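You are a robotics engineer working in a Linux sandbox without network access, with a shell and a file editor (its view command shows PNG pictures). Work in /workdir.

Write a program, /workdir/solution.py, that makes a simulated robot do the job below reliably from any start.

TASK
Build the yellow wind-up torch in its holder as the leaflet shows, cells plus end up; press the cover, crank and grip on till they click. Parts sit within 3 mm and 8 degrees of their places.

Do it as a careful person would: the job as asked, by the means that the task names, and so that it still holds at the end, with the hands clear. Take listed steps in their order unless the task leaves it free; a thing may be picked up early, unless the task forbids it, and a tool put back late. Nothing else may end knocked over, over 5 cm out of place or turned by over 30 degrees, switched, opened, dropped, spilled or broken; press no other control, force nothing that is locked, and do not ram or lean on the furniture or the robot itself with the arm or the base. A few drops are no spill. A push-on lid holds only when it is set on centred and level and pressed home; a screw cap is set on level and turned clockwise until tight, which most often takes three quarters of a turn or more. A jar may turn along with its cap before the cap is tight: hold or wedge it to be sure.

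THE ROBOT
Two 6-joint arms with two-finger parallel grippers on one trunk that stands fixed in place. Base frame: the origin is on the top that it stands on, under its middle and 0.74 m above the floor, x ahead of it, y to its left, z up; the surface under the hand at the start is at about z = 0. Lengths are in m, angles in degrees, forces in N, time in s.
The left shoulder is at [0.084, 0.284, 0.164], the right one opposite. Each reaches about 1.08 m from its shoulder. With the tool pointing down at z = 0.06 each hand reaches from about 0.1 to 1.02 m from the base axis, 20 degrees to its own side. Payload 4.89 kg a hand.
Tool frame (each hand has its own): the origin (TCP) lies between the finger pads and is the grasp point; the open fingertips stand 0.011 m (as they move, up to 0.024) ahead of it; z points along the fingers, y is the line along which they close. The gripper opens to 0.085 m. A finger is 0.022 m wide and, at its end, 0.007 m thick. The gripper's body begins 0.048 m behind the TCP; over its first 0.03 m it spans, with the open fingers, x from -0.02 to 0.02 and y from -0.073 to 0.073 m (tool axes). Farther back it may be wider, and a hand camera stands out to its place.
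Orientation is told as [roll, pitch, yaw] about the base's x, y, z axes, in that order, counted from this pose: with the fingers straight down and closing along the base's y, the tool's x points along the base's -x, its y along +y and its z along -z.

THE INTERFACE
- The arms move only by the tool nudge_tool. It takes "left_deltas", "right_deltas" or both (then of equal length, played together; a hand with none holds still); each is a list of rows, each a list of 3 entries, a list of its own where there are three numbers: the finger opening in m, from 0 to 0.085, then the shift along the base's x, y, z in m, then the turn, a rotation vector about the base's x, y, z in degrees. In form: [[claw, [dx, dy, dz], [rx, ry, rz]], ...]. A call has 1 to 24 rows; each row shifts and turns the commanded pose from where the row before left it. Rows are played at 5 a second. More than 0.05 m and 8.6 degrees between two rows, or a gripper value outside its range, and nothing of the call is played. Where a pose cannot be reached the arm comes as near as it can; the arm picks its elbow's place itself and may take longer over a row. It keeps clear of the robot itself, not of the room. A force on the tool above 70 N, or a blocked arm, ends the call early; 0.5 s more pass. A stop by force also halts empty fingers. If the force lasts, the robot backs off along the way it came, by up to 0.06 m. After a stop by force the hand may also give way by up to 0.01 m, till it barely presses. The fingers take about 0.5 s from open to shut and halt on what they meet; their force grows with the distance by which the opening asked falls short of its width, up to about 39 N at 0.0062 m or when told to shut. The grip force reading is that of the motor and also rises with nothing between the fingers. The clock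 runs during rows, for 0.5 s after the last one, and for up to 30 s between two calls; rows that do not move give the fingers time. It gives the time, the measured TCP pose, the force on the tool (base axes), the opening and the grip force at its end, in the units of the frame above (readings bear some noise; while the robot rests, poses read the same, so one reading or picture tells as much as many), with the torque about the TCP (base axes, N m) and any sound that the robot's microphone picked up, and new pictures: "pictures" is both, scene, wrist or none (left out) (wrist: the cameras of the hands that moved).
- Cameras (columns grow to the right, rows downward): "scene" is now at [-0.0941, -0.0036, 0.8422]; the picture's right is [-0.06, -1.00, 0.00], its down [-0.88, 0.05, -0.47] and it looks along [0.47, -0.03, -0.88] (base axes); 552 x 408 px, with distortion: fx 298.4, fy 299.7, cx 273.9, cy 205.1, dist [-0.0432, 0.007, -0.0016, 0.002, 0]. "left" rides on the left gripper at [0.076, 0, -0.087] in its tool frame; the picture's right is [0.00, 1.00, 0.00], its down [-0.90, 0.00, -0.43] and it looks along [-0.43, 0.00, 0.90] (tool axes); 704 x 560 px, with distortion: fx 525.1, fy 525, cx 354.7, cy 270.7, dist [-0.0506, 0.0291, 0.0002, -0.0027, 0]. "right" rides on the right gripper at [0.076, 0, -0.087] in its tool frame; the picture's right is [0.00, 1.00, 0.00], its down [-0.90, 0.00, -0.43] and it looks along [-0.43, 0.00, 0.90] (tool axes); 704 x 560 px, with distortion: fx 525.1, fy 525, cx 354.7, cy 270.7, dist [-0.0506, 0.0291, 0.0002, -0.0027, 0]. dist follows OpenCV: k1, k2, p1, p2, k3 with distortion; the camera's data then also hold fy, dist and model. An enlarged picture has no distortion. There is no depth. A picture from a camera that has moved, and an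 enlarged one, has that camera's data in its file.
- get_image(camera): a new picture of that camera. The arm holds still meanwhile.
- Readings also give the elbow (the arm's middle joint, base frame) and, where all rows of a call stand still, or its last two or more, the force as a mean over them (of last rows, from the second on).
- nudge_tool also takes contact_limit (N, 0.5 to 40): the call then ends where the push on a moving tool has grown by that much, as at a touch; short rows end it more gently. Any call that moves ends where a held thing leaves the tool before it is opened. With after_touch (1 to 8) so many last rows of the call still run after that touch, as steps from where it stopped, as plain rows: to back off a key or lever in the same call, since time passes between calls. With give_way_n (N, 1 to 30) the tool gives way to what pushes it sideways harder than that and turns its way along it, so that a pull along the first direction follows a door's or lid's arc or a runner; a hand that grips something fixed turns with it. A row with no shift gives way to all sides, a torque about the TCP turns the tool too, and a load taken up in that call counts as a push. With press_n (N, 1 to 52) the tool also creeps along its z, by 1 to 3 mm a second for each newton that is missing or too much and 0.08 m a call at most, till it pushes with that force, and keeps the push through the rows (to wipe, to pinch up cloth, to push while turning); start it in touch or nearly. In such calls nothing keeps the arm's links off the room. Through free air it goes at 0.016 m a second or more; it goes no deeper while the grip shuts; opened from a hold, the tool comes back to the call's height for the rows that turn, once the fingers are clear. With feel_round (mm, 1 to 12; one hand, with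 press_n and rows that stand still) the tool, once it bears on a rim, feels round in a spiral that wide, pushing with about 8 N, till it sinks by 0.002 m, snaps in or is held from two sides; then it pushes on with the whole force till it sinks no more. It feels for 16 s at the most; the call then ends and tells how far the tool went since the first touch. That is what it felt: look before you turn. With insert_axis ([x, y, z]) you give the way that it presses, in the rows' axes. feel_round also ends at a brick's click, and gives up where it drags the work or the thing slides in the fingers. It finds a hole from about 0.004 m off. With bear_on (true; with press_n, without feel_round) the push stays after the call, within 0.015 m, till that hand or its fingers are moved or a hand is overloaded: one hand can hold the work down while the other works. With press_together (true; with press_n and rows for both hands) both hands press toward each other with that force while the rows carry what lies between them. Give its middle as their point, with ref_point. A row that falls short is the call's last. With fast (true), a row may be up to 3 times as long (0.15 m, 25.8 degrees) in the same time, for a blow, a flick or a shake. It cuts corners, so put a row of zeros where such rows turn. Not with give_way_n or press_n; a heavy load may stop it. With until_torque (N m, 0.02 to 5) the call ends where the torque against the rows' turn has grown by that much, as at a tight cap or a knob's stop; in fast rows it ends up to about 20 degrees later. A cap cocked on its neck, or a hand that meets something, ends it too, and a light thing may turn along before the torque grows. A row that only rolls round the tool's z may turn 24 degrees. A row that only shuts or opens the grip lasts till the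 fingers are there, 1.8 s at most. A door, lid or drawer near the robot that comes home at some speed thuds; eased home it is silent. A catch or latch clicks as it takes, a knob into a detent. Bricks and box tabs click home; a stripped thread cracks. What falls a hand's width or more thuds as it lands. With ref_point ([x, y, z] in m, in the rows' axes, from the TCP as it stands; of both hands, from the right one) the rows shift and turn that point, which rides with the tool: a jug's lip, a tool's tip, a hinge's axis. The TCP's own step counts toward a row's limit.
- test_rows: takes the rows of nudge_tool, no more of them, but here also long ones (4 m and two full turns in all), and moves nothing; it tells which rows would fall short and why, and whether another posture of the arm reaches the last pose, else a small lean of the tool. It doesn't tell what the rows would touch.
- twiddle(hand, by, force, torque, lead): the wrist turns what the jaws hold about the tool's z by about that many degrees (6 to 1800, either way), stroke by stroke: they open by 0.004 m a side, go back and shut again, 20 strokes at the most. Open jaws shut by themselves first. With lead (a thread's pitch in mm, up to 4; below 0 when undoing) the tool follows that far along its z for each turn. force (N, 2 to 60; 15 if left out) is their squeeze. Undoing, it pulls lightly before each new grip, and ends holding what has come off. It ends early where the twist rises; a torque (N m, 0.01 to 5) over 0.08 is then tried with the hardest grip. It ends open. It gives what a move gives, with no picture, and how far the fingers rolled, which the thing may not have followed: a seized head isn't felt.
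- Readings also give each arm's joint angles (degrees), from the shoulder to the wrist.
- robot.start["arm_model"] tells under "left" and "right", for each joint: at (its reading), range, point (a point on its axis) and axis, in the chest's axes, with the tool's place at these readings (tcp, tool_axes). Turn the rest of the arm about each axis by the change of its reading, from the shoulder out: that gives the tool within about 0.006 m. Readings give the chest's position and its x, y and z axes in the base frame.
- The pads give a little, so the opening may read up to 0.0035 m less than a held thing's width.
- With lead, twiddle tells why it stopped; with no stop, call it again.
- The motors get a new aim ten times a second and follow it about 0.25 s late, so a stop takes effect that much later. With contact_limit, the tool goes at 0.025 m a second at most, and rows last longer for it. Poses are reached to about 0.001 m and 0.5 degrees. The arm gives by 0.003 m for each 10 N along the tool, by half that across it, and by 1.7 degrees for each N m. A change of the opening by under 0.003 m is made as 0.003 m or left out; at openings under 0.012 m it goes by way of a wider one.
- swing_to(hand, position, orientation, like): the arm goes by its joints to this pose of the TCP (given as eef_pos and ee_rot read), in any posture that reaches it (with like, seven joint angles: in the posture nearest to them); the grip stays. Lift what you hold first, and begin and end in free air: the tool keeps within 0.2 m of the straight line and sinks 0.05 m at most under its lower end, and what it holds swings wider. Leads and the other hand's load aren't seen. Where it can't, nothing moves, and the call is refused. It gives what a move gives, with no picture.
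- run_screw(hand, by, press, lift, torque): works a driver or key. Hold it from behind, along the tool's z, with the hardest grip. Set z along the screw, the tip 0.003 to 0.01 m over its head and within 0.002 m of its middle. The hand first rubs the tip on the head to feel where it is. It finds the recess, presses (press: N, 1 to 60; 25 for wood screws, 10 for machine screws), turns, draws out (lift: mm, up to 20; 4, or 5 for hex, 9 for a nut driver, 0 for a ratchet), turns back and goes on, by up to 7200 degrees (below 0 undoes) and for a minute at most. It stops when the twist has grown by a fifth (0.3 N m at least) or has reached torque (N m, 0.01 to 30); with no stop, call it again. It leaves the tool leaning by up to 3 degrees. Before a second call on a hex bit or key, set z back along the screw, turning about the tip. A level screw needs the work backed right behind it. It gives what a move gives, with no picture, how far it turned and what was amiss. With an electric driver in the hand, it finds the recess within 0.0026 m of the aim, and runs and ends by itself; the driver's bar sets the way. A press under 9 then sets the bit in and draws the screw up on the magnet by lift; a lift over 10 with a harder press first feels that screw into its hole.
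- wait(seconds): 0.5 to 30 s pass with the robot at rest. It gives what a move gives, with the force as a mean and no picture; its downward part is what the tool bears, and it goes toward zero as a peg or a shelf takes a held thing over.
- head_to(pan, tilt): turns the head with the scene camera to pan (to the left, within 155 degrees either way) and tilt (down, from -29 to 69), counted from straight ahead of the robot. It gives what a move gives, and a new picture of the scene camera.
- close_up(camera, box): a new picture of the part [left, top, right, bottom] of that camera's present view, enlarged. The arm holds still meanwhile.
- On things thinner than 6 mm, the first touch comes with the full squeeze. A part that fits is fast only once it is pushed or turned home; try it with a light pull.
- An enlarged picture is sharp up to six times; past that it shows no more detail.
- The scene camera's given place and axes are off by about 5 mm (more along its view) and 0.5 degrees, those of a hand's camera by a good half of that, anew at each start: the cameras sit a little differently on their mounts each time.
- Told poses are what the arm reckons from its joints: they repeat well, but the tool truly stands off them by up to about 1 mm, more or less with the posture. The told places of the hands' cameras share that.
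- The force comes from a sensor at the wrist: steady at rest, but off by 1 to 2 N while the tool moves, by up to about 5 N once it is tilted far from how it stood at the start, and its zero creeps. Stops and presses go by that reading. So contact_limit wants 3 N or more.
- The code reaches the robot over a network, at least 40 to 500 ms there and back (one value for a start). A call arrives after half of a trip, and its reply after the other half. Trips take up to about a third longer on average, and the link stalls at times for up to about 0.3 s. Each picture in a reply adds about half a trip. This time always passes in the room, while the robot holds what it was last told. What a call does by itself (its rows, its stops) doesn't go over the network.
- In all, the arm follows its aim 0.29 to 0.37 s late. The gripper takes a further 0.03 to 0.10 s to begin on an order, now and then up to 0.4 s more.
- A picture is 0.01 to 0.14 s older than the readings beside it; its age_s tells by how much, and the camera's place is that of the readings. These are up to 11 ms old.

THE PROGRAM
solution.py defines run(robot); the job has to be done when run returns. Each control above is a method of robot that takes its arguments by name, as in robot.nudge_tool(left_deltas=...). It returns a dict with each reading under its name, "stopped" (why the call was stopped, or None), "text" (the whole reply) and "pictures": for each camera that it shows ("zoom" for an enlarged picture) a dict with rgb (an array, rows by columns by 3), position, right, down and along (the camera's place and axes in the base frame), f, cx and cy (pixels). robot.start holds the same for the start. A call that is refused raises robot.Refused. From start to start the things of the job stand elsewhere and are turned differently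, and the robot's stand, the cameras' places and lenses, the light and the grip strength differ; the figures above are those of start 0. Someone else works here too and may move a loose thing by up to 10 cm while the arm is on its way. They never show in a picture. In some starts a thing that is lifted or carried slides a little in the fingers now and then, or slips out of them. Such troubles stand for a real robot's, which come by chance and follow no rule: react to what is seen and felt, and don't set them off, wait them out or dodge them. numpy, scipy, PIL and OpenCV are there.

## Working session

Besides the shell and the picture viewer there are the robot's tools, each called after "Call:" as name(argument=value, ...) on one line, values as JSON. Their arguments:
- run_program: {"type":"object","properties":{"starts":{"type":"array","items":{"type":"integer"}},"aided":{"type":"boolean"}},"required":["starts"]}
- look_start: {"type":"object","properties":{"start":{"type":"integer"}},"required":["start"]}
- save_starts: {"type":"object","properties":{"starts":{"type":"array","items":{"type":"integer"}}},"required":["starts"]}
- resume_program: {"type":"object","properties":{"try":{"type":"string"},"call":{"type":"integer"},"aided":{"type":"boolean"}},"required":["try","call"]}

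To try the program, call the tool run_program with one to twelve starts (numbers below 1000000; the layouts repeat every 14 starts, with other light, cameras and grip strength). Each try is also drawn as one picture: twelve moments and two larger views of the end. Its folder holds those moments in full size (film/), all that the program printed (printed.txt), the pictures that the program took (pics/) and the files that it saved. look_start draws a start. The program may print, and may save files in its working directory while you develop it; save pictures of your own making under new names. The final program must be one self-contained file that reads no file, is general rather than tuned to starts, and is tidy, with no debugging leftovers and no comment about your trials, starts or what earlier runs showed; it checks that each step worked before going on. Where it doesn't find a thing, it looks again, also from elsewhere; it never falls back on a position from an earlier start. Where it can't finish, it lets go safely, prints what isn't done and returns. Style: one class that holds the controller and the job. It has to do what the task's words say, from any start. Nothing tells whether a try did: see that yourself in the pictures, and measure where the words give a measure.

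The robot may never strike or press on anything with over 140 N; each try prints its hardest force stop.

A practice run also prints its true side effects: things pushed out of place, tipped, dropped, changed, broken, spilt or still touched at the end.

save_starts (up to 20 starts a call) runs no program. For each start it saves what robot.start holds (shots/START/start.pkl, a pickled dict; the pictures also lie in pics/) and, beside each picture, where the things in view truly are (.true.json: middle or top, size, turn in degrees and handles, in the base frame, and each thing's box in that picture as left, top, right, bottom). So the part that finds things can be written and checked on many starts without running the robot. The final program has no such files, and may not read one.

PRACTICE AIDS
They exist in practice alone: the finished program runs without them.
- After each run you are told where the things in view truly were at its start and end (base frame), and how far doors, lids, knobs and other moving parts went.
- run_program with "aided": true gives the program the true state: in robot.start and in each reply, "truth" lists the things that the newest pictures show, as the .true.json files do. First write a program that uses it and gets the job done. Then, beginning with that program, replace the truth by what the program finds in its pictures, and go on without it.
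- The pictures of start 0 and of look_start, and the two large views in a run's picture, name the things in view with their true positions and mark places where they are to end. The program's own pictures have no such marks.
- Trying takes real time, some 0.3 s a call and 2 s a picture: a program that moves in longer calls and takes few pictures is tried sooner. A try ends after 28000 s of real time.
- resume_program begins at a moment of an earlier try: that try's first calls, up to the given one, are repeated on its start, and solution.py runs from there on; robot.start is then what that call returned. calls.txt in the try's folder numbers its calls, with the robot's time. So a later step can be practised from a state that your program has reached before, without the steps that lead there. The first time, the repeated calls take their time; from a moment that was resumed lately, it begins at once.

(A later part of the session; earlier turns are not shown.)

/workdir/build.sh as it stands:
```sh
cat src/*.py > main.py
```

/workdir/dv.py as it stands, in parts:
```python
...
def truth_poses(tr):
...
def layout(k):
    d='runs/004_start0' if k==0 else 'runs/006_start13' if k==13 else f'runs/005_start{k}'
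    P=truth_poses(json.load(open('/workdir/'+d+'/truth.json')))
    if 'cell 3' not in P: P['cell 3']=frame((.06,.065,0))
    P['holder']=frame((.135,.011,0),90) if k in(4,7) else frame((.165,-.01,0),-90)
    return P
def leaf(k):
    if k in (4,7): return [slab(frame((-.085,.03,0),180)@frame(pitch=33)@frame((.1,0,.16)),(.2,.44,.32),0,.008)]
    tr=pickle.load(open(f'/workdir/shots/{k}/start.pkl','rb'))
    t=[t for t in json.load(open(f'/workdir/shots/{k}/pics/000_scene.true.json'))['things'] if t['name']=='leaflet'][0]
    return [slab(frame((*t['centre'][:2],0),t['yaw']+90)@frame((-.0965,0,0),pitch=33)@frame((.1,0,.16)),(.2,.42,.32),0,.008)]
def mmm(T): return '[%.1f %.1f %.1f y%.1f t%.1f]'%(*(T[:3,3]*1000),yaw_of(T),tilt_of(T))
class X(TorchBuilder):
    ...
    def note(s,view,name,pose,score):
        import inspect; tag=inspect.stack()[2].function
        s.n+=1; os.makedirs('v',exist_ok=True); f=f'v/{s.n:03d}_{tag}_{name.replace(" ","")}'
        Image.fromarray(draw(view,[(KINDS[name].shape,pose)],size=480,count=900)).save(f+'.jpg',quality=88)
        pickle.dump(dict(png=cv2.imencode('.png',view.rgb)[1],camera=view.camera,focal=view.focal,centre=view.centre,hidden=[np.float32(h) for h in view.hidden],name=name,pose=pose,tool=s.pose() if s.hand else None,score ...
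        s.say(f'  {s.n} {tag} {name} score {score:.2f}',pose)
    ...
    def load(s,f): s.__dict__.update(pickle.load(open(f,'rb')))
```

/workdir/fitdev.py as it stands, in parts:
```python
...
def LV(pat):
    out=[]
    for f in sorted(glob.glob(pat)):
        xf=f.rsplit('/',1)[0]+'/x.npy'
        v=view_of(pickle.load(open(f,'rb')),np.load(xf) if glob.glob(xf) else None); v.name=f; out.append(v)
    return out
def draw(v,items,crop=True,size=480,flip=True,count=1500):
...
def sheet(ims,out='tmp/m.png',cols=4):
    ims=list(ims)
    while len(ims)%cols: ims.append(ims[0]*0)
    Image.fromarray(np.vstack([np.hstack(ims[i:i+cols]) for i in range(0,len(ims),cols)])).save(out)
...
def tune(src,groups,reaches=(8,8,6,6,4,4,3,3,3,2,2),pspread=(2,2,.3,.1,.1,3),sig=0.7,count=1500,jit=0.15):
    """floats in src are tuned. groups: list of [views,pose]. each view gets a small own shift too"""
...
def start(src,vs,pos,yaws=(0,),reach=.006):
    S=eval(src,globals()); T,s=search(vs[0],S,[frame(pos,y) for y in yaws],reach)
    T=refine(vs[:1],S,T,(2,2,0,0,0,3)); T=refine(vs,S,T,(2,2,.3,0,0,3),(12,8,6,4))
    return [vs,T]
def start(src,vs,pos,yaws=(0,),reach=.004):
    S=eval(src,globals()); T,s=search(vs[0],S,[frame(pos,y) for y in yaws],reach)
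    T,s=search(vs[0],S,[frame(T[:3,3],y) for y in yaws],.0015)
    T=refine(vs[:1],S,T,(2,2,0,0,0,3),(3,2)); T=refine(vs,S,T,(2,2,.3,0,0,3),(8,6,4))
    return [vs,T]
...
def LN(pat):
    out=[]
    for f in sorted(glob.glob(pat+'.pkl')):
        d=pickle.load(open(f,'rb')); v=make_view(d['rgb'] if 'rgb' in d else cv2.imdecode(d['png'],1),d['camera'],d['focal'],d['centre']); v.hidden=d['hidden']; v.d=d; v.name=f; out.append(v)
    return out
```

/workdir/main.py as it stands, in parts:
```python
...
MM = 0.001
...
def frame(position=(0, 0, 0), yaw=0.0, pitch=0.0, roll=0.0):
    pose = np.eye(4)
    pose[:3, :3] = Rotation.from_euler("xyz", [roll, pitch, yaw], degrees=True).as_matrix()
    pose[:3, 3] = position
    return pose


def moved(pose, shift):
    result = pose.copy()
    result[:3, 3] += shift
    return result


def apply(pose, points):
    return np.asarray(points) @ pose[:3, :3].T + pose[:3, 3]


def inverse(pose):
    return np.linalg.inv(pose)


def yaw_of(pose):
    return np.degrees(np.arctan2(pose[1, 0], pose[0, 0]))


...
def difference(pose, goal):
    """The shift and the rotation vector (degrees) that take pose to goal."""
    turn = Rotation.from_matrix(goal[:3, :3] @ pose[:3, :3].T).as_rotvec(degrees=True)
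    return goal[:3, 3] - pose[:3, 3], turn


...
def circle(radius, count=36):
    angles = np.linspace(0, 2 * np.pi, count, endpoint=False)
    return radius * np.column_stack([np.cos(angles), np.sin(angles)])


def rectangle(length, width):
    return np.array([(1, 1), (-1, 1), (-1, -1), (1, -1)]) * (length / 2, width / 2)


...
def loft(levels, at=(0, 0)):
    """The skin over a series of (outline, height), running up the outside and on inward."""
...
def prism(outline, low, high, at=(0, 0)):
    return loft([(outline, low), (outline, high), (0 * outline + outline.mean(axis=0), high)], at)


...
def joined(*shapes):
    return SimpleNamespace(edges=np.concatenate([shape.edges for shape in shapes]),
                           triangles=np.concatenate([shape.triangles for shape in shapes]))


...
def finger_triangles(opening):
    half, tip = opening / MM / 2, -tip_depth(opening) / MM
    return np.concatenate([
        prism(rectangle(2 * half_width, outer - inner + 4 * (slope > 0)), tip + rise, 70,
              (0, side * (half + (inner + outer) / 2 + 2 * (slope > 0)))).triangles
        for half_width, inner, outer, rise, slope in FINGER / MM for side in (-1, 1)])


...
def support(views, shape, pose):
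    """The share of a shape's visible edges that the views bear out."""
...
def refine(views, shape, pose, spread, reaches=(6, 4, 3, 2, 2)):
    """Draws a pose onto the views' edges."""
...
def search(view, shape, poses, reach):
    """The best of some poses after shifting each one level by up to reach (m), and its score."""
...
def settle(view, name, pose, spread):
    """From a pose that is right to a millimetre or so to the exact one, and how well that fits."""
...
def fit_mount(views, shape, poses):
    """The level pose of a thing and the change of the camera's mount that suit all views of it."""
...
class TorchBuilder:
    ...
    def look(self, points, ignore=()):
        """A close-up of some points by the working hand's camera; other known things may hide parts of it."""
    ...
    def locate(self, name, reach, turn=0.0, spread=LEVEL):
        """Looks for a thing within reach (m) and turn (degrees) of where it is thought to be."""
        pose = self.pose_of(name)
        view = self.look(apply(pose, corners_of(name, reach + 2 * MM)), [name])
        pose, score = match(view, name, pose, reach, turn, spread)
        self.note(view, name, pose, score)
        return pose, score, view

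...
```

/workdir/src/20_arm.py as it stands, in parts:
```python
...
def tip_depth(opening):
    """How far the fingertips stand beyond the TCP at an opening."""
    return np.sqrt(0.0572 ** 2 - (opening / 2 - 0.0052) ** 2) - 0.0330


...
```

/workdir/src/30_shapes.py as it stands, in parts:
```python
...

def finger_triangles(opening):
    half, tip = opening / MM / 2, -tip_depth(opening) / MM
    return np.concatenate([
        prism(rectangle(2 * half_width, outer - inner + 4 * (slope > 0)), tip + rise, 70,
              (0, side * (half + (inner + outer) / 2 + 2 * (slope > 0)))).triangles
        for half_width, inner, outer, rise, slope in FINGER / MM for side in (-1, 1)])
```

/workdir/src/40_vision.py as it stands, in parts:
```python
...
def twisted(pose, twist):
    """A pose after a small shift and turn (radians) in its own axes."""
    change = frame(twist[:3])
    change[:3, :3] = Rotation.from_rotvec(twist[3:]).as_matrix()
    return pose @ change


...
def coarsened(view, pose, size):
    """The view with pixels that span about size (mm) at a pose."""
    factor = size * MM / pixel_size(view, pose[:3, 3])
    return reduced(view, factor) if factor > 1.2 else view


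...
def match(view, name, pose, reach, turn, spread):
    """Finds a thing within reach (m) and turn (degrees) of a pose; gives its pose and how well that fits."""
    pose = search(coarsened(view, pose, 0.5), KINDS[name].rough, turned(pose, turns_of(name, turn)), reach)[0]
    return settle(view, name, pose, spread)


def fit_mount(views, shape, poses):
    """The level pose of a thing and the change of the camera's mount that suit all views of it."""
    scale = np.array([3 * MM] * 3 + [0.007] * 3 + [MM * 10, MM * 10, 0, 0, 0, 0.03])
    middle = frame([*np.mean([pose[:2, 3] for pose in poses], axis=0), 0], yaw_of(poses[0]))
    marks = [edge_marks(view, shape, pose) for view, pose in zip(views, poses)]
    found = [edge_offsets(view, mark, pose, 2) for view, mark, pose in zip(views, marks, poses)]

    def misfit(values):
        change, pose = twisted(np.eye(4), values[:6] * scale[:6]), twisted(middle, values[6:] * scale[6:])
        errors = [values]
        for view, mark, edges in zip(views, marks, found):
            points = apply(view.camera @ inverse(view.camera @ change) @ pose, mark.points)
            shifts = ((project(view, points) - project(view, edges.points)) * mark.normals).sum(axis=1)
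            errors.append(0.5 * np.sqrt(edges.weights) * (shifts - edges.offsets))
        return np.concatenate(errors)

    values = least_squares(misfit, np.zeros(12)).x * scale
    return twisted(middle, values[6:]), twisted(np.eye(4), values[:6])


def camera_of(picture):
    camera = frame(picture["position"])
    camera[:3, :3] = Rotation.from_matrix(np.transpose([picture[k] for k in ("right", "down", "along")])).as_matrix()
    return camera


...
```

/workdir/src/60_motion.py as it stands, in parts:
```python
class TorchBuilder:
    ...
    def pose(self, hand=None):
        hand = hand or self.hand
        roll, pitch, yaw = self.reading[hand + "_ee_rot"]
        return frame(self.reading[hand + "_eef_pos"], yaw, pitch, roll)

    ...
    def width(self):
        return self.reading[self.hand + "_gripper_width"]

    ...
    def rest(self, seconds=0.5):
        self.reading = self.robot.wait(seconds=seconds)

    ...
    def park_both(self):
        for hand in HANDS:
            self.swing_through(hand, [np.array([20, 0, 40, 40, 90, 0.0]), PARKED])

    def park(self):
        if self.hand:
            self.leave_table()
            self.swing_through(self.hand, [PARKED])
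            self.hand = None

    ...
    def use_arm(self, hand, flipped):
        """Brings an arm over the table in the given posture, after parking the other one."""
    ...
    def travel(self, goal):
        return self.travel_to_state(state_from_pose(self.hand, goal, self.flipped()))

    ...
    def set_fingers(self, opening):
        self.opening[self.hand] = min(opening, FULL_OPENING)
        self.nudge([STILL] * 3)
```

View /workdir/tmp/m.png

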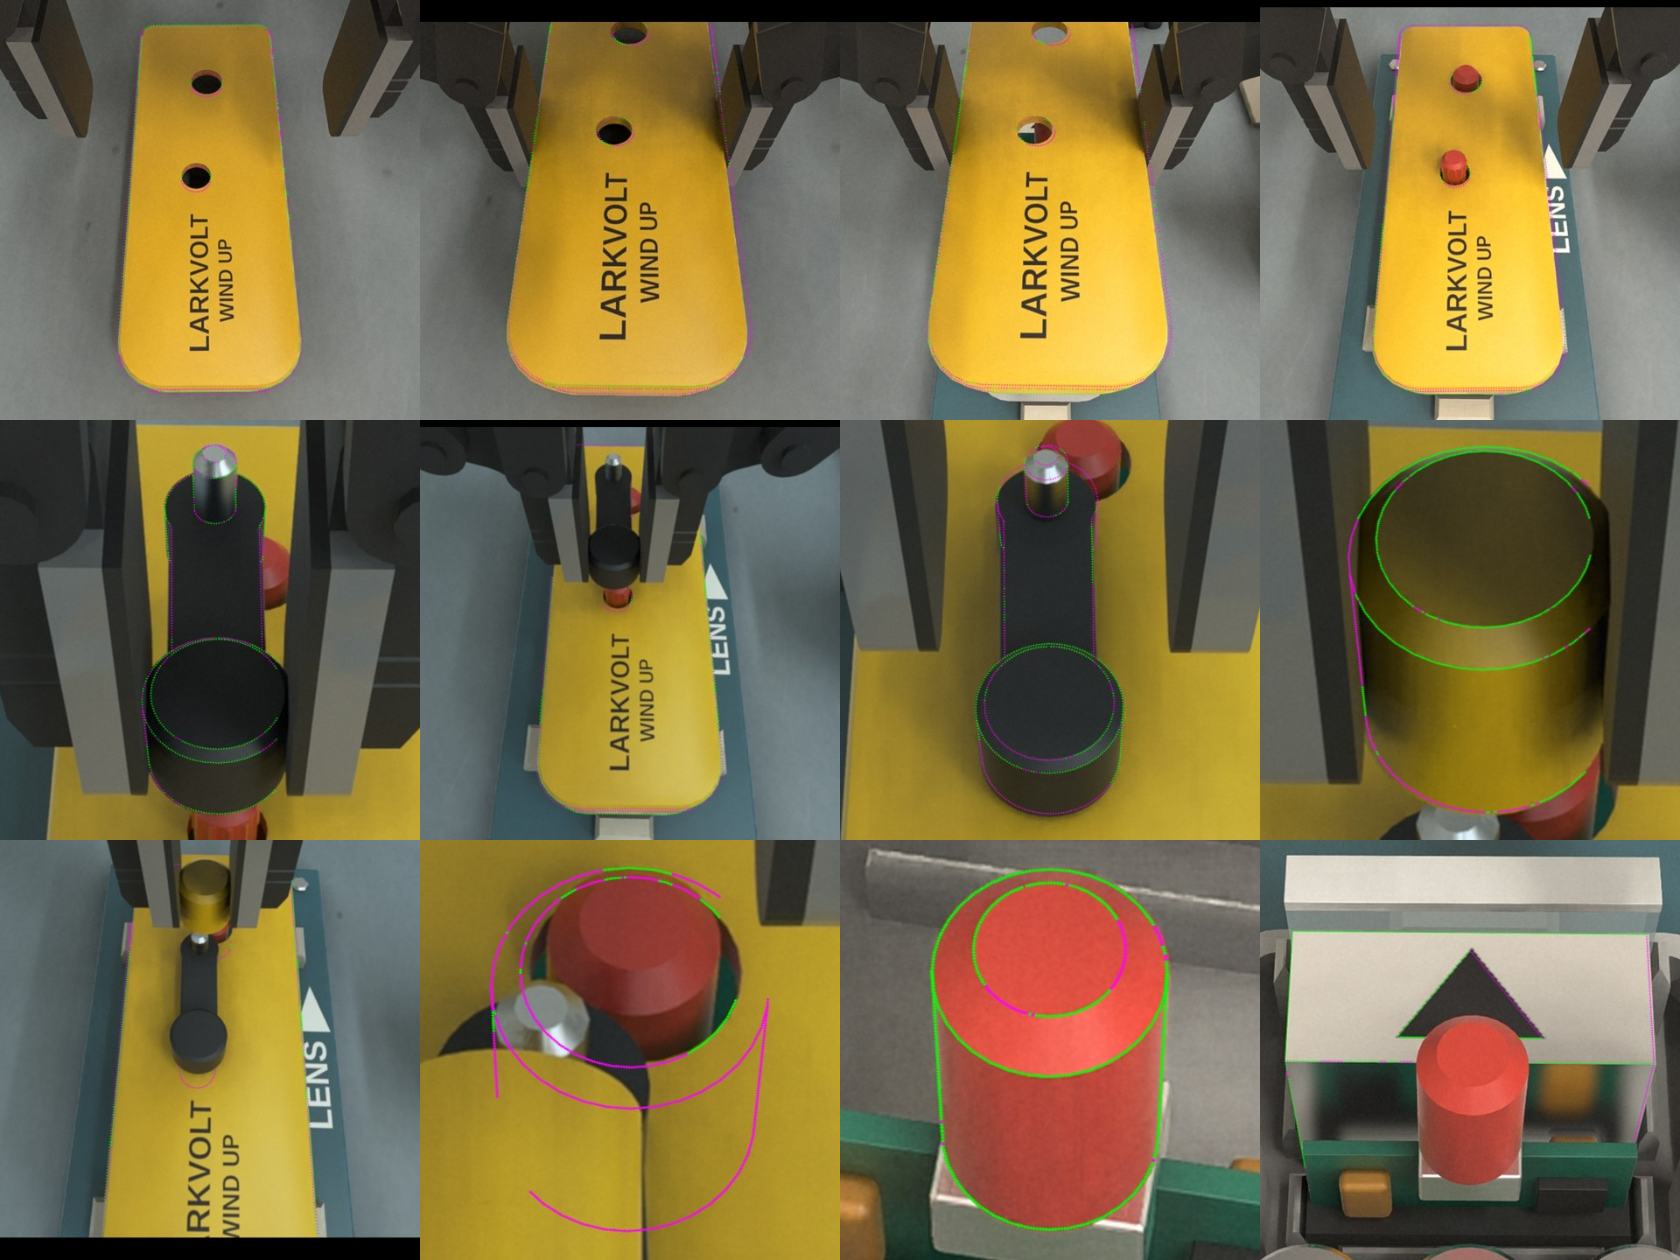

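```bash
cd /workdir
python - <<'EOF'
from dv import *
st=pickle.load(open('shots/9/start.pkl','rb'))
a=st['pictures']['left']['rgb'][::-1,::-1]
b=LN('runs/014_start9/v/003*')[0].rgb[::-1,::-1]
c=LN('runs/014_start9/v/052*')[0].rgb[::-1,::-1]
d=LN('runs/014_start9/v/060*')[0].rgb[::-1,::-1]
g=lambda x:(255*(x/255.)**.7).astype(np.uint8)
sheet([g(a),g(b),g(c),g(d)],cols=2)
EOF
```

```text
Traceback (most recent call last):
  File "<stdin>", line 8, in <module>
  File "/workdir/fitdev.py", line 37, in sheet
    Image.fromarray(np.vstack([np.hstack(ims[i:i+cols]) for i in range(0,len(ims),cols)])).save(out)
                               ~~~~~~~~~^^^^^^^^^^^^^^^
ValueError: all the input array dimensions except for the concatenation axis must match exactly, but along dimension 0, the array at index 0 has size 560 and the array at index 1 has size 563
```

View /workdir/tmp/m.png

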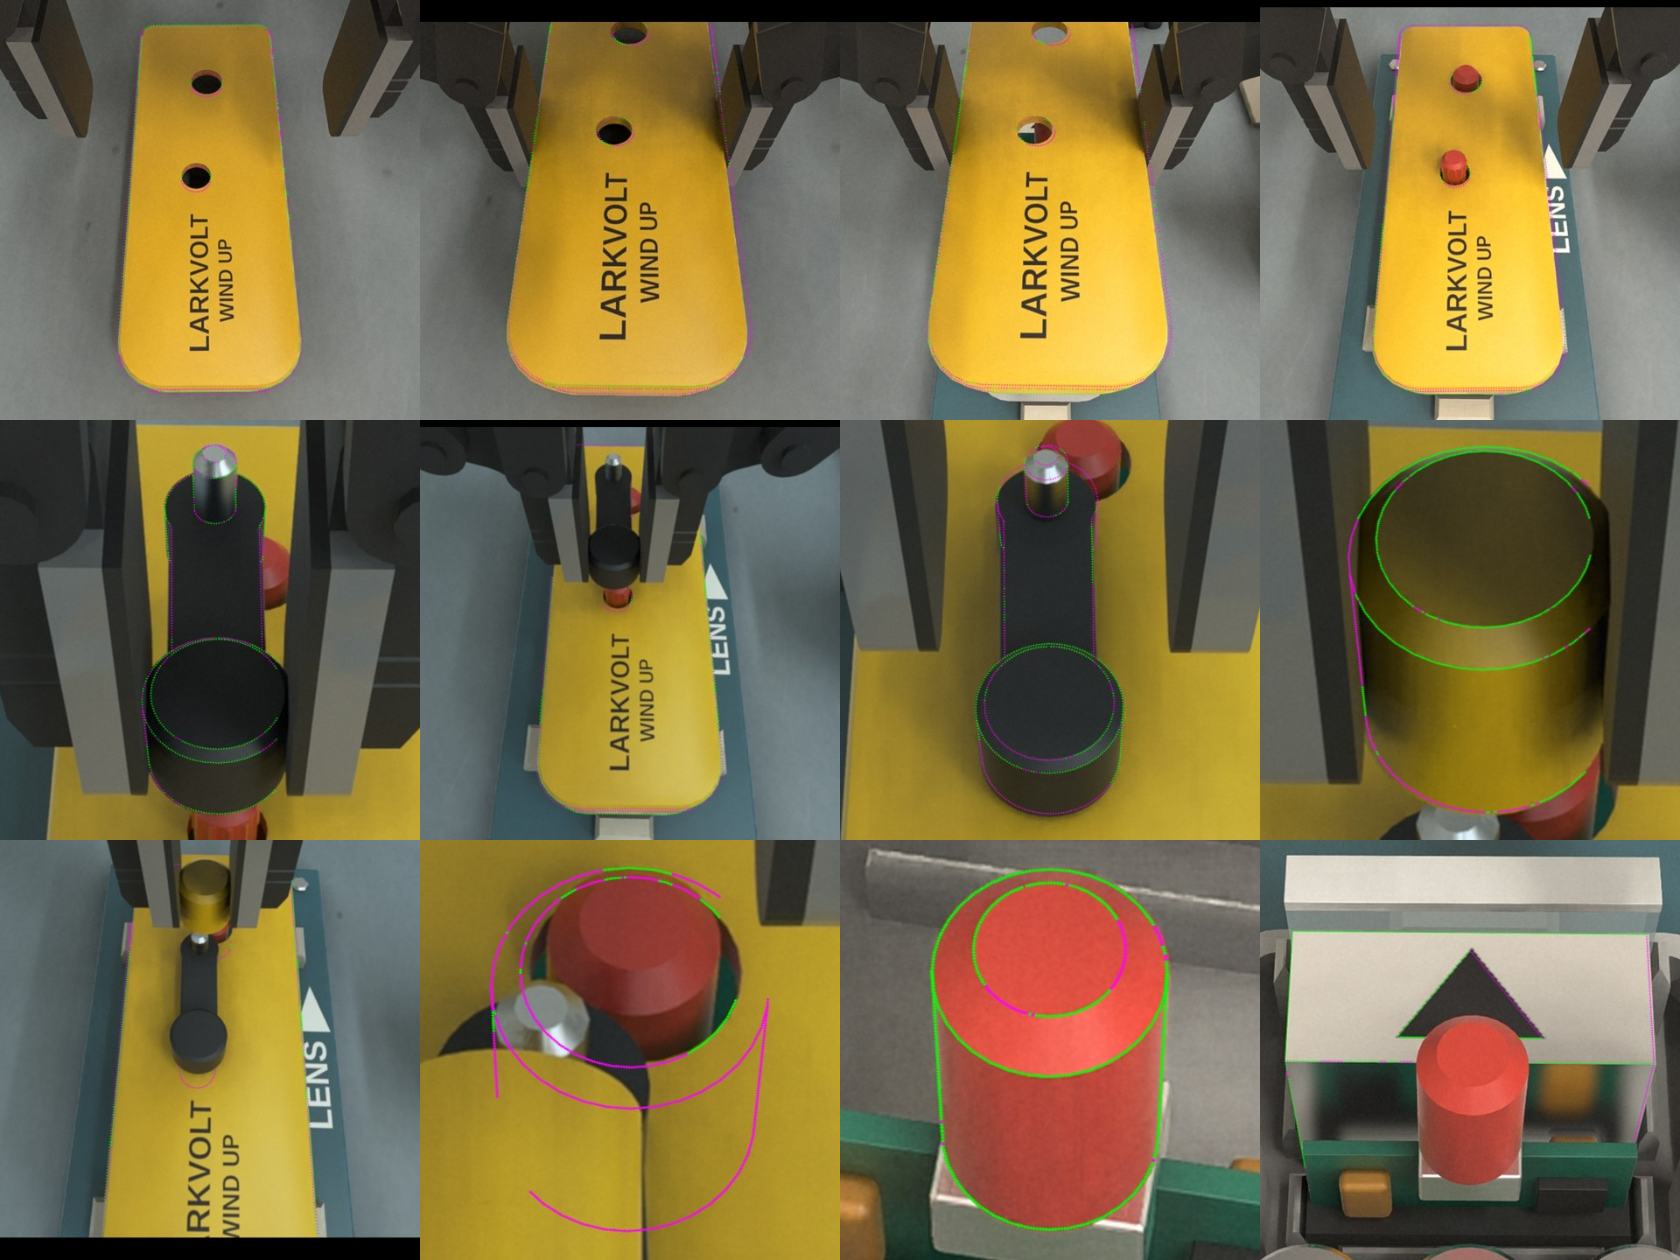

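```bash
cd /workdir; cp solution.py tmp/phys2.py; cat >> dv.py <<'EOF'
def which_layout(robot):
    P=truth_poses(robot.start['truth']) ; best=[]
    for k in range(14):
        L=layout(k); best.append(np.mean([np.linalg.norm(P[n][:2,3]-L[n][:2,3]) for n in P if n in L and not n.startswith('cell')] or [9]))
    return int(np.argmin(best))
EOF
cat > solution.py <<'EOF'
import sys; sys.path.insert(0,'/workdir')
from dv import *
def run(robot):
    b=X(robot); b.park_both()
    b.reading=robot.head_to(pan=0,tilt=69); robot.start['truth']=b.reading['truth']; K=which_layout(robot); print(K)
    b.poses=layout(K); b.furniture=leaf(K)
    for hand in HANDS:
        b.use_arm(hand,False)
        out=[]
        for yaw in (0,60,120,180,-120,-60):
            for h in (0.06,0.1,0.14):
                if b.travel(frame(b.poses['holder'][:3,3]+(0,0,h),yaw)@frame((-.025,0,0))):
                    b.rest(); pose,score,view=b.locate('holder',.016,2,(4,4,4,.5,.5,2)); out.append((yaw,h,b.n))
        for w in (.085,.06,.04,.02):
            b.set_fingers(w); b.rest()
            view=b.look(apply(b.pose(),finger_triangles(w).reshape(-1,3)*(1,1,0)+[0,0,0]).tolist()+apply(b.pose(),[[0,0,-.026],[0,0,.028]]).tolist()); view.hidden=[]
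            b.note(view,'holder',b.pose(),b.width())
        print(hand,out); b.opening[hand]=.085
        pickle.dump(b.mounts,open('mounts.pkl','wb'))
    b.park()
EOF
```

```text
(no output)
```

Call:
run_program(starts=[9,4], aided=true)

```text
start 9: the program ran to its end; ended at 171 s after 135 calls; force stops 0; side effects: none; picture: runs/015_start9/film.png
truly, at the start (base frame, m): bottom case middle [0.299, 0.208, 0.016], turned -93.0 degrees; short cell middle [0.323, 0.026, 0.009], turned -104.0 degrees; short cell middle [0.167, 0.173, 0.009], turned -51.0 degrees; short cell middle [0.157, 0.259, 0.009], turned 11.0 degrees; dynamo middle [0.241, 0.1, 0.01], turned -50.0 degrees; white gear middle [0.226, 0.221, 0.006], turned -95.0 degrees; blue gear middle [0.049, 0.077, 0.006], turned -69.0 degrees; red gear middle [0.02, 0.245, 0.013], turned -92.0 degrees; switch board middle [0.013, -0.11, 0.018], turned -88.0 degrees; triple reflector middle [0.174, -0.167, 0.013], turned -91.0 degrees; flat lens middle [0.014, -0.15, 0.018], turned -88.0 degrees; top cover middle [0.24, -0.285, 0.014], turned -85.0 degrees; crank arm middle [0.103, -0.192, 0.008], turned 7.0 degrees; crank grip middle [0.049, -0.248, 0.008], turned -99.0 degrees; leaflet middle [0.474, 0.011, 0.133], turned -97.0 degrees; gear carton middle [0.53, 0.44, 0.065], turned -87.0 degrees
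truly, at the end (base frame, m): bottom case middle [0.299, 0.208, 0.016], turned -93.0 degrees; short cell middle [0.323, 0.026, 0.009], turned -104.0 degrees; short cell middle [0.167, 0.173, 0.009], turned -51.0 degrees; short cell middle [0.157, 0.259, 0.009], turned 11.0 degrees; dynamo middle [0.241, 0.1, 0.01], turned -50.0 degrees; white gear middle [0.226, 0.221, 0.006], turned -95.0 degrees; blue gear middle [0.049, 0.077, 0.006], turned -69.0 degrees; red gear middle [0.02, 0.245, 0.013], turned -92.0 degrees; switch board middle [0.013, -0.11, 0.018], turned -88.0 degrees; push button middle [0.226, -0.133, 0.009], turned -80.0 degrees; triple reflector middle [0.174, -0.167, 0.013], turned -91.0 degrees; flat lens middle [0.014, -0.15, 0.018], turned -88.0 degrees; top cover middle [0.24, -0.285, 0.014], turned -85.0 degrees; crank arm middle [0.103, -0.192, 0.008], turned 7.0 degrees; crank grip middle [0.049, -0.248, 0.008], turned -99.0 degrees
9
left [(0, 0.06, 1), (0, 0.1, 2), (0, 0.14, 3), (60, 0.06, 4), (60, 0.1, 5), (60, 0.14, 6), (180, 0.06, 7), (180, 0.1, 8), (180, 0.14, 9), (-120, 0.06, 10), (-120, 0.1, 11), (-120, 0.14, 12), (-60, 0.06, 13), (-60, 0.1, 14), (-60, 0.14, 15)]
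right [(0, 0.06, 20), (0, 0.1, 21), (0, 0.14, 22), (60, 0.06, 23), (60, 0.1, 24), (60, 0.14, 25), (120, 0.06, 26), (120, 0.1, 27), (120, 0.14, 28), (180, 0.06, 29), (180, 0.1, 30), (180, 0.14, 31), (-60, 0.06, 32), (-60, 0.1, 33), (-60, 0.14, 34)]

start 4: the program ran to its end; ended at 151 s after 111 calls; force stops 0; side effects: none; picture: runs/015_start4/film.png
truly, at the start (base frame, m): bottom case middle [0.031, -0.145, 0.016], turned 110.0 degrees; short cell middle [0.173, -0.162, 0.009], turned 53.0 degrees; short cell middle [0.133, -0.164, 0.009], turned 138.0 degrees; short cell middle [0.209, -0.127, 0.009], turned -157.0 degrees; dynamo middle [0.265, -0.029, 0.01], turned 98.0 degrees; white gear middle [0.187, -0.256, 0.006], turned 68.0 degrees; blue gear middle [0.312, -0.001, 0.006], turned 83.0 degrees; red gear middle [0.314, -0.246, 0.013], turned 76.0 degrees; switch board middle [0.306, 0.137, 0.018], turned 104.0 degrees; triple reflector middle [0.233, 0.241, 0.013], turned 71.0 degrees; flat lens middle [0.296, 0.176, 0.018], turned 104.0 degrees; top cover middle [0.043, 0.186, 0.014], turned 84.0 degrees; crank arm middle [0.3, 0.234, 0.008], turned 135.0 degrees; crank grip middle [0.114, 0.213, 0.008], turned 108.0 degrees; slotted rest middle [0.301, 0.157, 0.005], turned 104.0 degrees
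truly, at the end (base frame, m): bottom case middle [0.031, -0.145, 0.016], turned 110.0 degrees; short cell middle [0.173, -0.162, 0.009], turned 53.0 degrees; short cell middle [0.133, -0.164, 0.009], turned 138.0 degrees; short cell middle [0.209, -0.127, 0.009], turned -157.0 degrees; dynamo middle [0.265, -0.029, 0.01], turned 98.0 degrees; white gear middle [0.187, -0.256, 0.006], turned 68.0 degrees; blue gear middle [0.312, -0.001, 0.006], turned 83.0 degrees; red gear middle [0.314, -0.246, 0.013], turned 76.0 degrees; switch board middle [0.306, 0.137, 0.018], turned 104.0 degrees; push button middle [0.21, 0.094, 0.009], turned 68.0 degrees; triple reflector middle [0.233, 0.241, 0.013], turned 71.0 degrees; flat lens middle [0.296, 0.176, 0.018], turned 104.0 degrees; top cover middle [0.043, 0.186, 0.014], turned 84.0 degrees; crank arm middle [0.3, 0.234, 0.008], turned 135.0 degrees; crank grip middle [0.114, 0.213, 0.008], turned 108.0 degrees
4
left [(0, 0.14, 1), (60, 0.1, 2), (60, 0.14, 3), (180, 0.06, 4), (180, 0.1, 5), (180, 0.14, 6), (-120, 0.06, 7), (-120, 0.1, 8), (-120, 0.14, 9), (-60, 0.1, 10), (-60, 0.14, 11)]
right [(0, 0.14, 16), (60, 0.1, 17), (60, 0.14, 18), (120, 0.06, 19), (120, 0.1, 20), (120, 0.14, 21), (180, 0.06, 22), (180, 0.1, 23), (180, 0.14, 24), (-60, 0.1, 25), (-60, 0.14, 26)]
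```

```bash
cd /workdir; cat > tmp/f1.py <<'EOF'
import sys; sys.path.insert(0,'/workdir')
from dv import *
def pads(w,t=6.5,lay=1.25,wid=22,ln=37.5,dz=0):
    tip=-tip_depth(w)/MM+dz; h=w/MM/2
    return joined(*(prism(rectangle(wid,b-a),tip,tip+ln,(0,s*(h+(a+b)/2))) for s in(-1,1) for a,b in((0,lay),(lay,t))))
if __name__=='__main__':
    ims=[]
    for n in (35,36,38):
        v=LN(f'runs/015_start9/v/{n:03d}*')[0]; w=v.d['score']; T=v.d['pose']; S=pads(w)
        P,s=search(v,S,[T],.005); P=refine([v],S,P,(3,3,3,1,1,1),(8,6,4,3,2)); print(w,mmm(inverse(T)@P),support([v],S,P))
        v.rgb=(255*(v.rgb/255.)**.6).astype(np.uint8); ims.append(draw(v,[(S,P)],size=600,count=500))
    sheet(ims,cols=3)
EOF
python tmp/f1.py
```

```text
0.0853 [-0.5 -0.8 0.8 y0.0 t0.1] 0.562838413482617
0.0601 [-0.9 -1.0 -1.3 y0.1 t0.1] 0.48620646220908137
0.0202 [-0.6 -0.9 1.8 y0.2 t0.2] 0.47689044905557304
```

View /workdir/tmp/m.png

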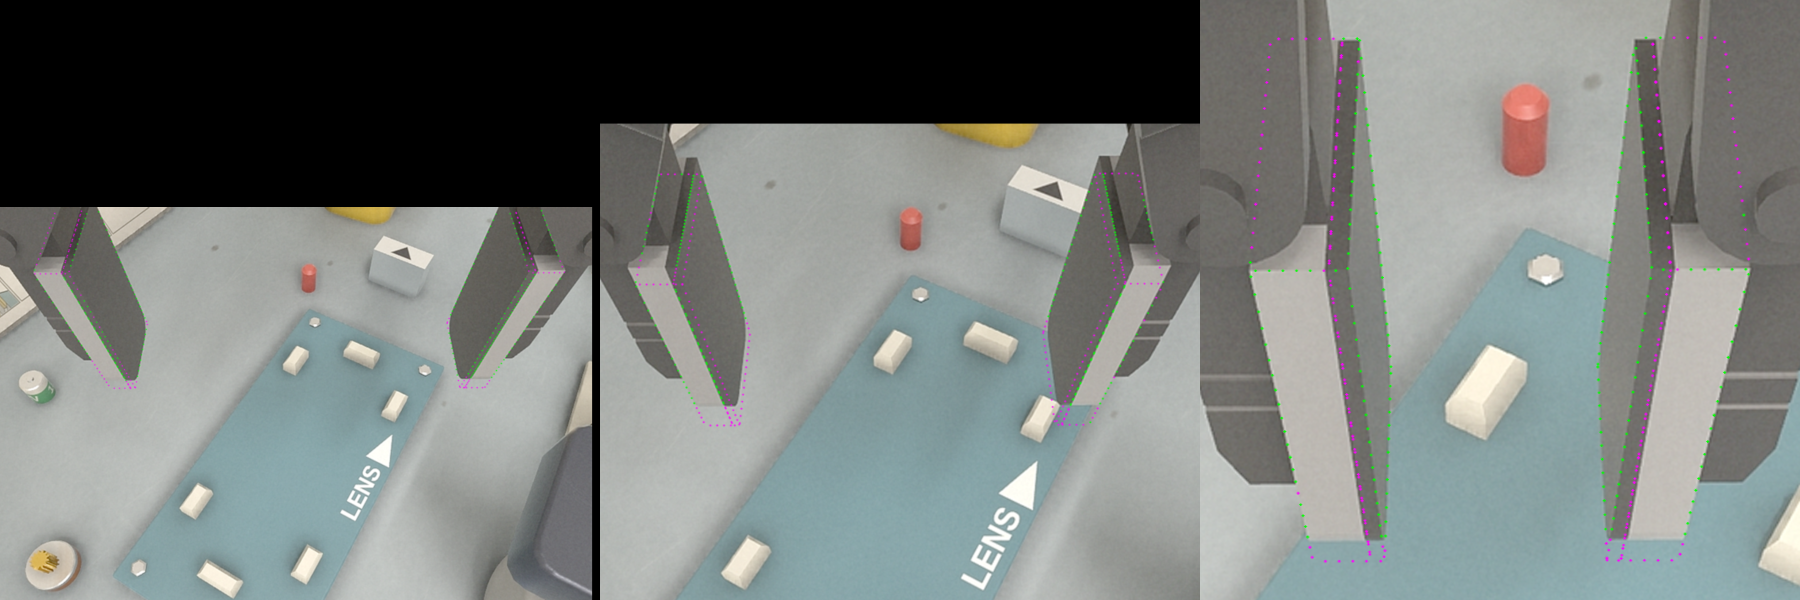

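```bash
cd /workdir; cat > tmp/f2.py <<'EOF'
import sys; sys.path.insert(0,'/workdir')
from dv import *
def pads(w,t,lay,wid,lo,hi,gap):
    tip=-tip_depth(w)/MM; h=w/MM/2+gap
    return joined(*(prism(rectangle(wid,b-a),tip+lo,tip+hi,(0,s*(h+(a+b)/2))) for s in(-1,1) for a,b in((0,lay),(lay,t))))
SETS=[('015_start9',range(1,16),range(16,20)),('015_start9',range(20,35),range(35,39)),('015_start4',range(1,12),range(12,16)),('015_start4',range(16,27),range(27,31))]
def load(run,ns): return [LN(f'runs/{run}/v/{n:03d}*')[0] for n in ns]
if __name__=='__main__':
  for run,hs,fs in SETS:
    V=load(run,hs); print(run,[round(float(v.d['score']),2) for v in V])
    H,ch=fit_mount(V,KINDS['holder'].shape,[v.d['pose'] for v in V])
    print(' holder',mmm(H),'change',np.round(ch[:3,3]*1000,2),np.round(Rotation.from_matrix(ch[:3,:3]).as_rotvec(degrees=True),2))
    for v in V: v.camera=v.camera@ch
    print(' resid',' '.join('%.1f,%.1f,%.1f'%tuple((settle(v,'holder',H,(2,2,2,.1,.1,1))[0][:3,3]-H[:3,3])*1000) for v in V))
    for v in load(run,fs):
        v.camera=v.camera@ch; w=v.d['score']; T=v.d['pose']
        S=pads(w,6.5,1.5,22,3.5,37.5,0)
        P,s=search(v,S,[moved(T,UP*z*MM) for z in (-2,-1,0,1,2)],.002); P=refine([v],S,P,(3,3,3,.01,.01,.01),(4,3,2)); print('   ',w,mmm(inverse(T)@P),'%.2f'%support([v],S,P))
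EOF
OMP_NUM_THREADS=1 python tmp/f2.py
```

```text
015_start9 [0.62, 0.75, 0.77, 0.73, 0.73, 0.71, 0.67, 0.65, 0.73, 0.64, 0.74, 0.76, 0.66, 0.67, 0.7]
 holder [165.9 -8.8 0.0 y-90.4 t0.0] change [ 0.   -0.85  2.61] [-0.3  -0.3   0.02]
 resid -0.2,-0.3,0.1 -0.2,-0.1,0.3 0.5,0.1,0.5 -0.4,-0.6,0.5 -0.2,-0.3,0.4 0.2,-0.1,0.5 -0.3,-0.0,-0.3 -0.1,-0.1,-0.1 -0.1,0.0,-0.3 -0.1,0.1,0.1 0.0,0.3,-0.3 0.1,0.4,-0.2 -0.3,-0.0,-0.1 0.1,0.3,-0.1 0.3,0.1,-0.0
    0.0853 [-0.6 0.2 -0.1 y-0.0 t0.0] 0.68
    0.0605 [-0.4 0.2 -0.0 y-0.0 t0.0] 0.66
    0.0403 [-0.7 0.3 0.5 y-0.0 t0.0] 0.70
    0.0205 [-0.3 0.3 0.2 y-0.0 t0.0] 0.71
015_start9 [0.63, 0.77, 0.78, 0.75, 0.74, 0.74, 0.68, 0.62, 0.71, 0.67, 0.66, 0.75, 0.72, 0.69, 0.67]
 holder [164.8 -10.3 0.0 y-89.9 t0.0] change [ 1.12 -1.37  1.81] [-0.4  -0.06  0.13]
 resid 0.3,-0.0,0.1 0.1,0.0,0.2 -0.0,-0.0,0.1 0.1,-0.3,-0.2 -0.1,-0.2,0.0 -0.1,0.0,0.1 0.2,-0.4,0.5 0.5,-0.1,0.4 -0.1,-0.0,0.4 -0.2,-0.0,-0.2 -0.0,-0.1,-0.4 -0.4,-0.2,-0.3 -0.0,0.2,-0.2 -0.2,0.2,-0.1 -0.2,0.1,0.3
    0.0853 [-0.3 0.0 -0.7 y0.0 t0.0] 0.74
    0.0601 [-0.5 0.0 -0.2 y0.0 t0.0] 0.68
    0.04 [-0.8 0.0 0.2 y0.0 t0.0] 0.70
    0.0202 [-0.5 0.0 0.1 y0.0 t0.0] 0.74
015_start4 [0.63, 0.81, 0.8, 0.66, 0.77, 0.77, 0.76, 0.72, 0.68, 0.66, 0.68]
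 holder [135.7 9.7 0.0 y89.8 t0.0] change [-1.96 -2.32 -1.59] [0.18 0.1  0.03]
 resid 0.4,0.1,-0.5 -0.0,-0.2,-0.1 -0.1,0.0,0.1 0.2,-0.1,-0.1 0.1,-0.1,0.2 -0.0,0.2,0.2 -0.0,-0.1,-0.2 -0.3,-0.1,-0.1 -0.1,0.2,-0.0 0.0,0.1,0.5 -0.0,0.1,0.3
    0.0851 [-0.4 0.1 -1.0 y-0.0 t0.0] 0.71
    0.0605 [-0.1 0.2 -1.2 y-0.0 t0.0] 0.72
    0.0403 [-0.4 0.2 -0.7 y-0.0 t0.0] 0.70
    0.0203 [-0.6 0.2 -0.3 y-0.0 t0.0] 0.69
015_start4 [0.43, 0.49, 0.55, 0.43, 0.45, 0.78, 0.43, 0.46, 0.52, 0.52, 0.54]
 holder [134.5 10.6 0.0 y89.9 t0.0] change [ 2.22  3.16 -0.33] [-0.11 -0.42 -0.18]
 resid 1.3,-0.5,-1.0 0.8,0.8,-1.8 1.1,0.7,-1.7 -0.5,0.4,-1.8 -0.5,0.3,-1.7 -0.3,0.4,-1.5 -0.2,-0.8,-1.5 -0.4,-0.8,-1.8 -0.6,-0.7,-1.3 1.4,-0.1,-0.8 1.1,-0.2,-0.1
    0.0851 [1.3 0.9 -0.6 y-0.0 t0.0] 0.53
    0.0599 [1.0 0.9 -1.8 y-0.0 t0.0] 0.72
    0.04 [1.0 0.9 -1.7 y-0.0 t0.0] 0.71
    0.02 [0.7 0.9 -1.2 y-0.0 t0.0] 0.70
```

```bash
cd /workdir; python - <<'EOF'
p='src/40_vision.py'; s=open(p).read()
old=s[s.index('def fit_mount'):s.index('def camera_of')]
new='''def fit_mount(mount, pads, sightings):
    """The camera's mount and the holder's level pose that best suit what the camera saw: the pose of the
    finger pads in its own frame, and pairs of the hand's pose and the holder's pose in its own frame."""
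    first = sightings[0][0] @ mount @ sightings[0][1]

    def poses(values):
        return (twisted(mount, values[:6] * np.repeat([3 * MM, 0.007], 3)),
                frame((*(first[:2, 3] + values[6:8] * MM), 0), yaw_of(first) + values[8]))

    def misfit(values):
        trial, holder = poses(values)
        errors = [values[:6], np.hstack(difference(trial @ pads, np.eye(4))) / (0.3 * MM, 0.1 * MM, 0.7 * MM, 1, 1, 0.3)]
        errors += [np.hstack(difference(hand @ trial @ seen, holder)) / np.repeat([0.3 * MM, 0.4], 3)
                   for hand, seen in sightings]
        return np.concatenate(errors)

    return poses(least_squares(misfit, np.zeros(9), loss="soft_l1", f_scale=2).x)


'''
s=s.replace(old,new); open(p,'w').write(s)
p='src/30_shapes.py'; s=open(p).read()
s=s.replace('def finger_triangles','''def pads_shape(opening):
    half, tip = opening / MM / 2, -tip_depth(opening) / MM
    return joined(*(prism(rectangle(22, outer - inner), tip + 3.5, tip + 37.5, (-0.5, side * (half + (inner + outer) / 2)))
                    for side in (-1, 1) for inner, outer in ((0, 1.5), (1.5, 6.5))))


def finger_triangles''')
open(p,'w').write(s)
EOF
sh build.sh; cat > tmp/f3.py <<'EOF'
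import sys; sys.path.insert(0,'/workdir'); sys.path.insert(0,'/workdir/tmp')
from dv import *
from f2 import SETS,load
def calib(V,F):
    hand=F.d['tool']; mount=inverse(hand)@F.d['camera']; F.camera=F.d['camera']; S=pads_shape(F.d['score'])
    P=search(coarsened(F,hand,.2),S,[hand@frame((0,0,z*MM)) for z in range(-7,8)],.007)[0]
    P=refine([F],S,P,(2,2,2,.5,.5,.5),(6,4,3,2)); sc=support([F],S,P)
    pads=inverse(F.camera)@P; told=mount; mount=moved(mount,-(mount@pads)[:3,3])
    H=V[0].d['pose']; H=frame((H[0,3]+.004,H[1,3]-.005,0),yaw_of(H)+1)
    for it in range(2):
        si=[]; ss=[]
        for v in V:
            v.camera=v.d['tool']@mount
            p,s=match(v,'holder',H,.012 if it==0 else .002,2 if it==0 else 0,(3,3,2,.7,.7,2)); si.append((v.d['tool'],inverse(v.camera)@p)); ss.append(round(float(s),2))
        mount,H=fit_mount(told,pads,si)
    return mount,H,sc,ss,pads
for run,hs,fs in SETS:
    V=load(run,hs); F=load(run,fs)[2]
    m,H,sc,ss,pads=calib(V,F); print(run,mmm(H),'pads %.2f'%sc,mmm(m@pads),ss)
    for sub in (slice(0,None,2),slice(1,None,2),slice(0,None,4),slice(2,None,3),slice(3,6)):
        m2,H2,sc,ss,_=calib(V[sub],F); D=m2@inverse(m)
        print('   ',len(ss),mmm(H2),[np.round((apply(D,p)-p)*1000,2) for p in (np.array([0,0,-.025]),np.array([0,0,-.075]))])
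EOF
OMP_NUM_THREADS=1 python tmp/f3.py
```

```text
015_start9 [165.9 -8.8 0.0 y-90.1 t0.0] pads 0.72 [0.0 0.1 0.5 y0.1 t0.3] [0.68, 0.76, 0.78, 0.75, 0.73, 0.71, 0.68, 0.66, 0.74, 0.78, 0.8, 0.77, 0.69, 0.68, 0.71]
    8 [165.9 -8.8 0.0 y-90.1 t0.0] [array([-0.06, -0.01,  0.09]), array([-0.08, -0.02,  0.09])]
    7 [166.0 -8.8 0.0 y-90.2 t0.0] [array([ 0.08, -0.  , -0.2 ]), array([ 0.11,  0.07, -0.2 ])]
    4 [165.8 -9.0 0.0 y-90.2 t0.0] [array([-0.01,  0.  ,  0.16]), array([-0.05,  0.07,  0.16])]
    5 [166.1 -8.6 0.0 y-90.2 t0.0] [array([-0.06, -0.03, -0.04]), array([-0.09,  0.01, -0.04])]
    3 [165.5 -9.5 0.0 y-90.3 t0.0] [array([-0.21, -0.01, -0.01]), array([-0.52,  0.07, -0.01])]
015_start9 [164.8 -10.3 0.0 y-89.7 t0.0] pads 0.70 [-0.0 0.0 0.1 y0.1 t0.3] [0.66, 0.78, 0.79, 0.78, 0.75, 0.75, 0.72, 0.7, 0.71, 0.69, 0.68, 0.75, 0.73, 0.69, 0.68]
    8 [164.8 -10.3 0.0 y-89.8 t0.0] [array([ 0.06, -0.01, -0.11]), array([ 0.07,  0.01, -0.11])]
    7 [164.8 -10.3 0.0 y-89.7 t0.0] [array([0.02, 0.01, 0.09]), array([-0.03, -0.  ,  0.09])]
    4 [164.9 -10.3 0.0 y-89.8 t0.0] [array([-0.04, -0.03,  0.04]), array([-0.07, -0.06,  0.04])]
    5 [164.6 -10.3 0.0 y-89.8 t0.0] [array([-0.  , -0.02,  0.02]), array([-0.06, -0.02,  0.02])]
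    3 [164.8 -10.5 0.0 y-89.8 t0.0] [array([ 0.01, -0.03,  0.13]), array([-0.06, -0.06,  0.13])]
015_start4 [135.7 9.7 0.0 y89.8 t0.0] pads 0.70 [0.1 0.0 -0.9 y0.0 t0.2] [0.64, 0.8, 0.79, 0.67, 0.78, 0.77, 0.76, 0.72, 0.68, 0.68, 0.68]
    6 [135.8 9.8 0.0 y89.8 t0.0] [array([-0.04, -0.01,  0.06]), array([-0.05, -0.02,  0.06])]
    5 [135.7 9.7 0.0 y89.8 t0.0] [array([ 0.03,  0.01, -0.03]), array([ 0.05,  0.04, -0.03])]
    3 [135.9 9.8 0.0 y89.8 t0.0] [array([-0.06, -0.01,  0.21]), array([-0.1 ,  0.  ,  0.21])]
    3 [135.6 9.8 0.0 y89.8 t0.0] [array([-0.01, -0.01, -0.05]), array([ 0.01,  0.  , -0.05])]
    3 [135.8 9.9 0.0 y89.8 t0.0] [array([-0.03, -0.04, -0.02]), array([-0.02, -0.07, -0.02])]
015_start4 [135.2 10.2 0.0 y89.9 t0.0] pads 0.72 [0.0 -0.0 -0.0 y-0.0 t0.2] [0.66, 0.83, 0.83, 0.77, 0.78, 0.78, 0.69, 0.8, 0.8, 0.77, 0.76]
    6 [135.1 10.1 0.0 y90.0 t0.0] [array([-0.01,  0.02, -0.17]), array([ 0.01,  0.05, -0.17])]
    5 [135.1 10.2 0.0 y89.9 t0.0] [array([ 0.01, -0.  , -0.01]), array([ 0.06, -0.  , -0.01])]
    3 [135.0 10.0 0.0 y89.9 t0.0] [array([-0.03,  0.03, -0.26]), array([ 0.03,  0.08, -0.26])]
    3 [135.1 10.1 0.0 y89.9 t0.0] [array([-0.07,  0.01, -0.18]), array([-0.07,  0.03, -0.18])]
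    3 [135.1 10.0 0.0 y89.9 t0.0] [array([-0.05,  0.04,  0.02]), array([-0.06,  0.1 ,  0.02])]
```

```bash
cd /workdir
cat > tmp/c1.py <<'EOF'
import sys; sys.path.insert(0,'/workdir')
import fitdev
from dv import *
def outl(L,W,r1,r2,inset=0.0):
    corners = []
    for quarter, corner in enumerate(rectangle(L, W)):
        radius = r1 if corner[0] > 0 else r2
        arc = np.roll(circle(max(radius - inset, 0.5), 24), -6 * quarter, axis=0)[:7]
        corners.append(corner - np.sign(corner) * max(radius, inset + 0.5) + arc)
    return np.vstack(corners)
fitdev.outl=outl
V=[LN(f'runs/014_start9/v/{n:03d}*')[0] for n in (67,68,69,71)]
g=[[[v],v.d['pose']] for v in V]
g[1][1]=moved(g[1][1],(0,0.0007,0))
src="(lambda o:joined(loft([(o(0),0),(o(0.0),25.5),(o(1.0),27.0),(0*o(0),27)]),prism(circle(5.2),26,27.05,(-3.4,4.1)),prism(circle(6.2),26,27.05,(39.5,0))))(lambda i:outl(145.0,56.0,6.0,14.0,i))"
src="(lambda o,h:joined(loft([(o(0),0),(o(0),25.5),(o(1.0),h),(0*o(0),h)]),prism(circle(5.2),h-1/10,h+1/20,(-3.4,4.1)),prism(circle(6.2),h-1/10,h+1/20,(39.5,0))))(lambda i:outl(145.0,56.0,6.0,14.0,i),27.0)"
S=tune(src,g,reaches=(8,8,6,6,4,4,3,3,3,2,2),pspread=(2,2,.1,.05,.05,2),jit=.1)
for (vs,T) in g: print(mmm(inverse(vs[0].d['tool'])@T))
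W=LV(B+'cover0_150_25*')+LV(B+'cover1_150_25*')+LV(B+'cover0_90_45*')
sheet([draw(g[0][0][0],[(S,g[0][1])],size=560,count=500)]+[cv2.resize(np.ascontiguousarray(w.rgb[::-1,::-1][:560,70:630]),(560,560)) for w in W[:2]],cols=3)
EOF
python tmp/c1.py && echo ok
```

```text
(lambda o,h:joined(loft([(o(0),0),(o(0),24.37),(o(0.98),h),(0*o(0),h)]),prism(circle(5.20),h-1/10,h+1/20,(-2.43,4.13)),prism(circle(6.18),h-1/10,h+1/20,(40.20,0))))(lambda i:outl(143.81,55.82,6.35,13.85,i),27.49)
  at [ 239.324 -284.31     0.01 ] yaw -83.86 tilt 0.01 support [0.826]
  at [ 239.33  -284.285    0.069] yaw -83.91 tilt 0.01 support [0.873]
  at [163.963 -12.033  67.996] yaw -89.62 tilt 0.09 support [0.819]
  at [164.492 -11.362  18.932] yaw -88.62 tilt 0.04 support [0.795]
[-0.3 -0.3 -77.6 y0.8 t0.1]
[0.1 -0.2 -27.3 y-0.2 t0.2]
[0.1 -0.3 -27.4 y-0.2 t0.2]
[0.2 -0.4 -58.4 y0.4 t0.1]
ok
```

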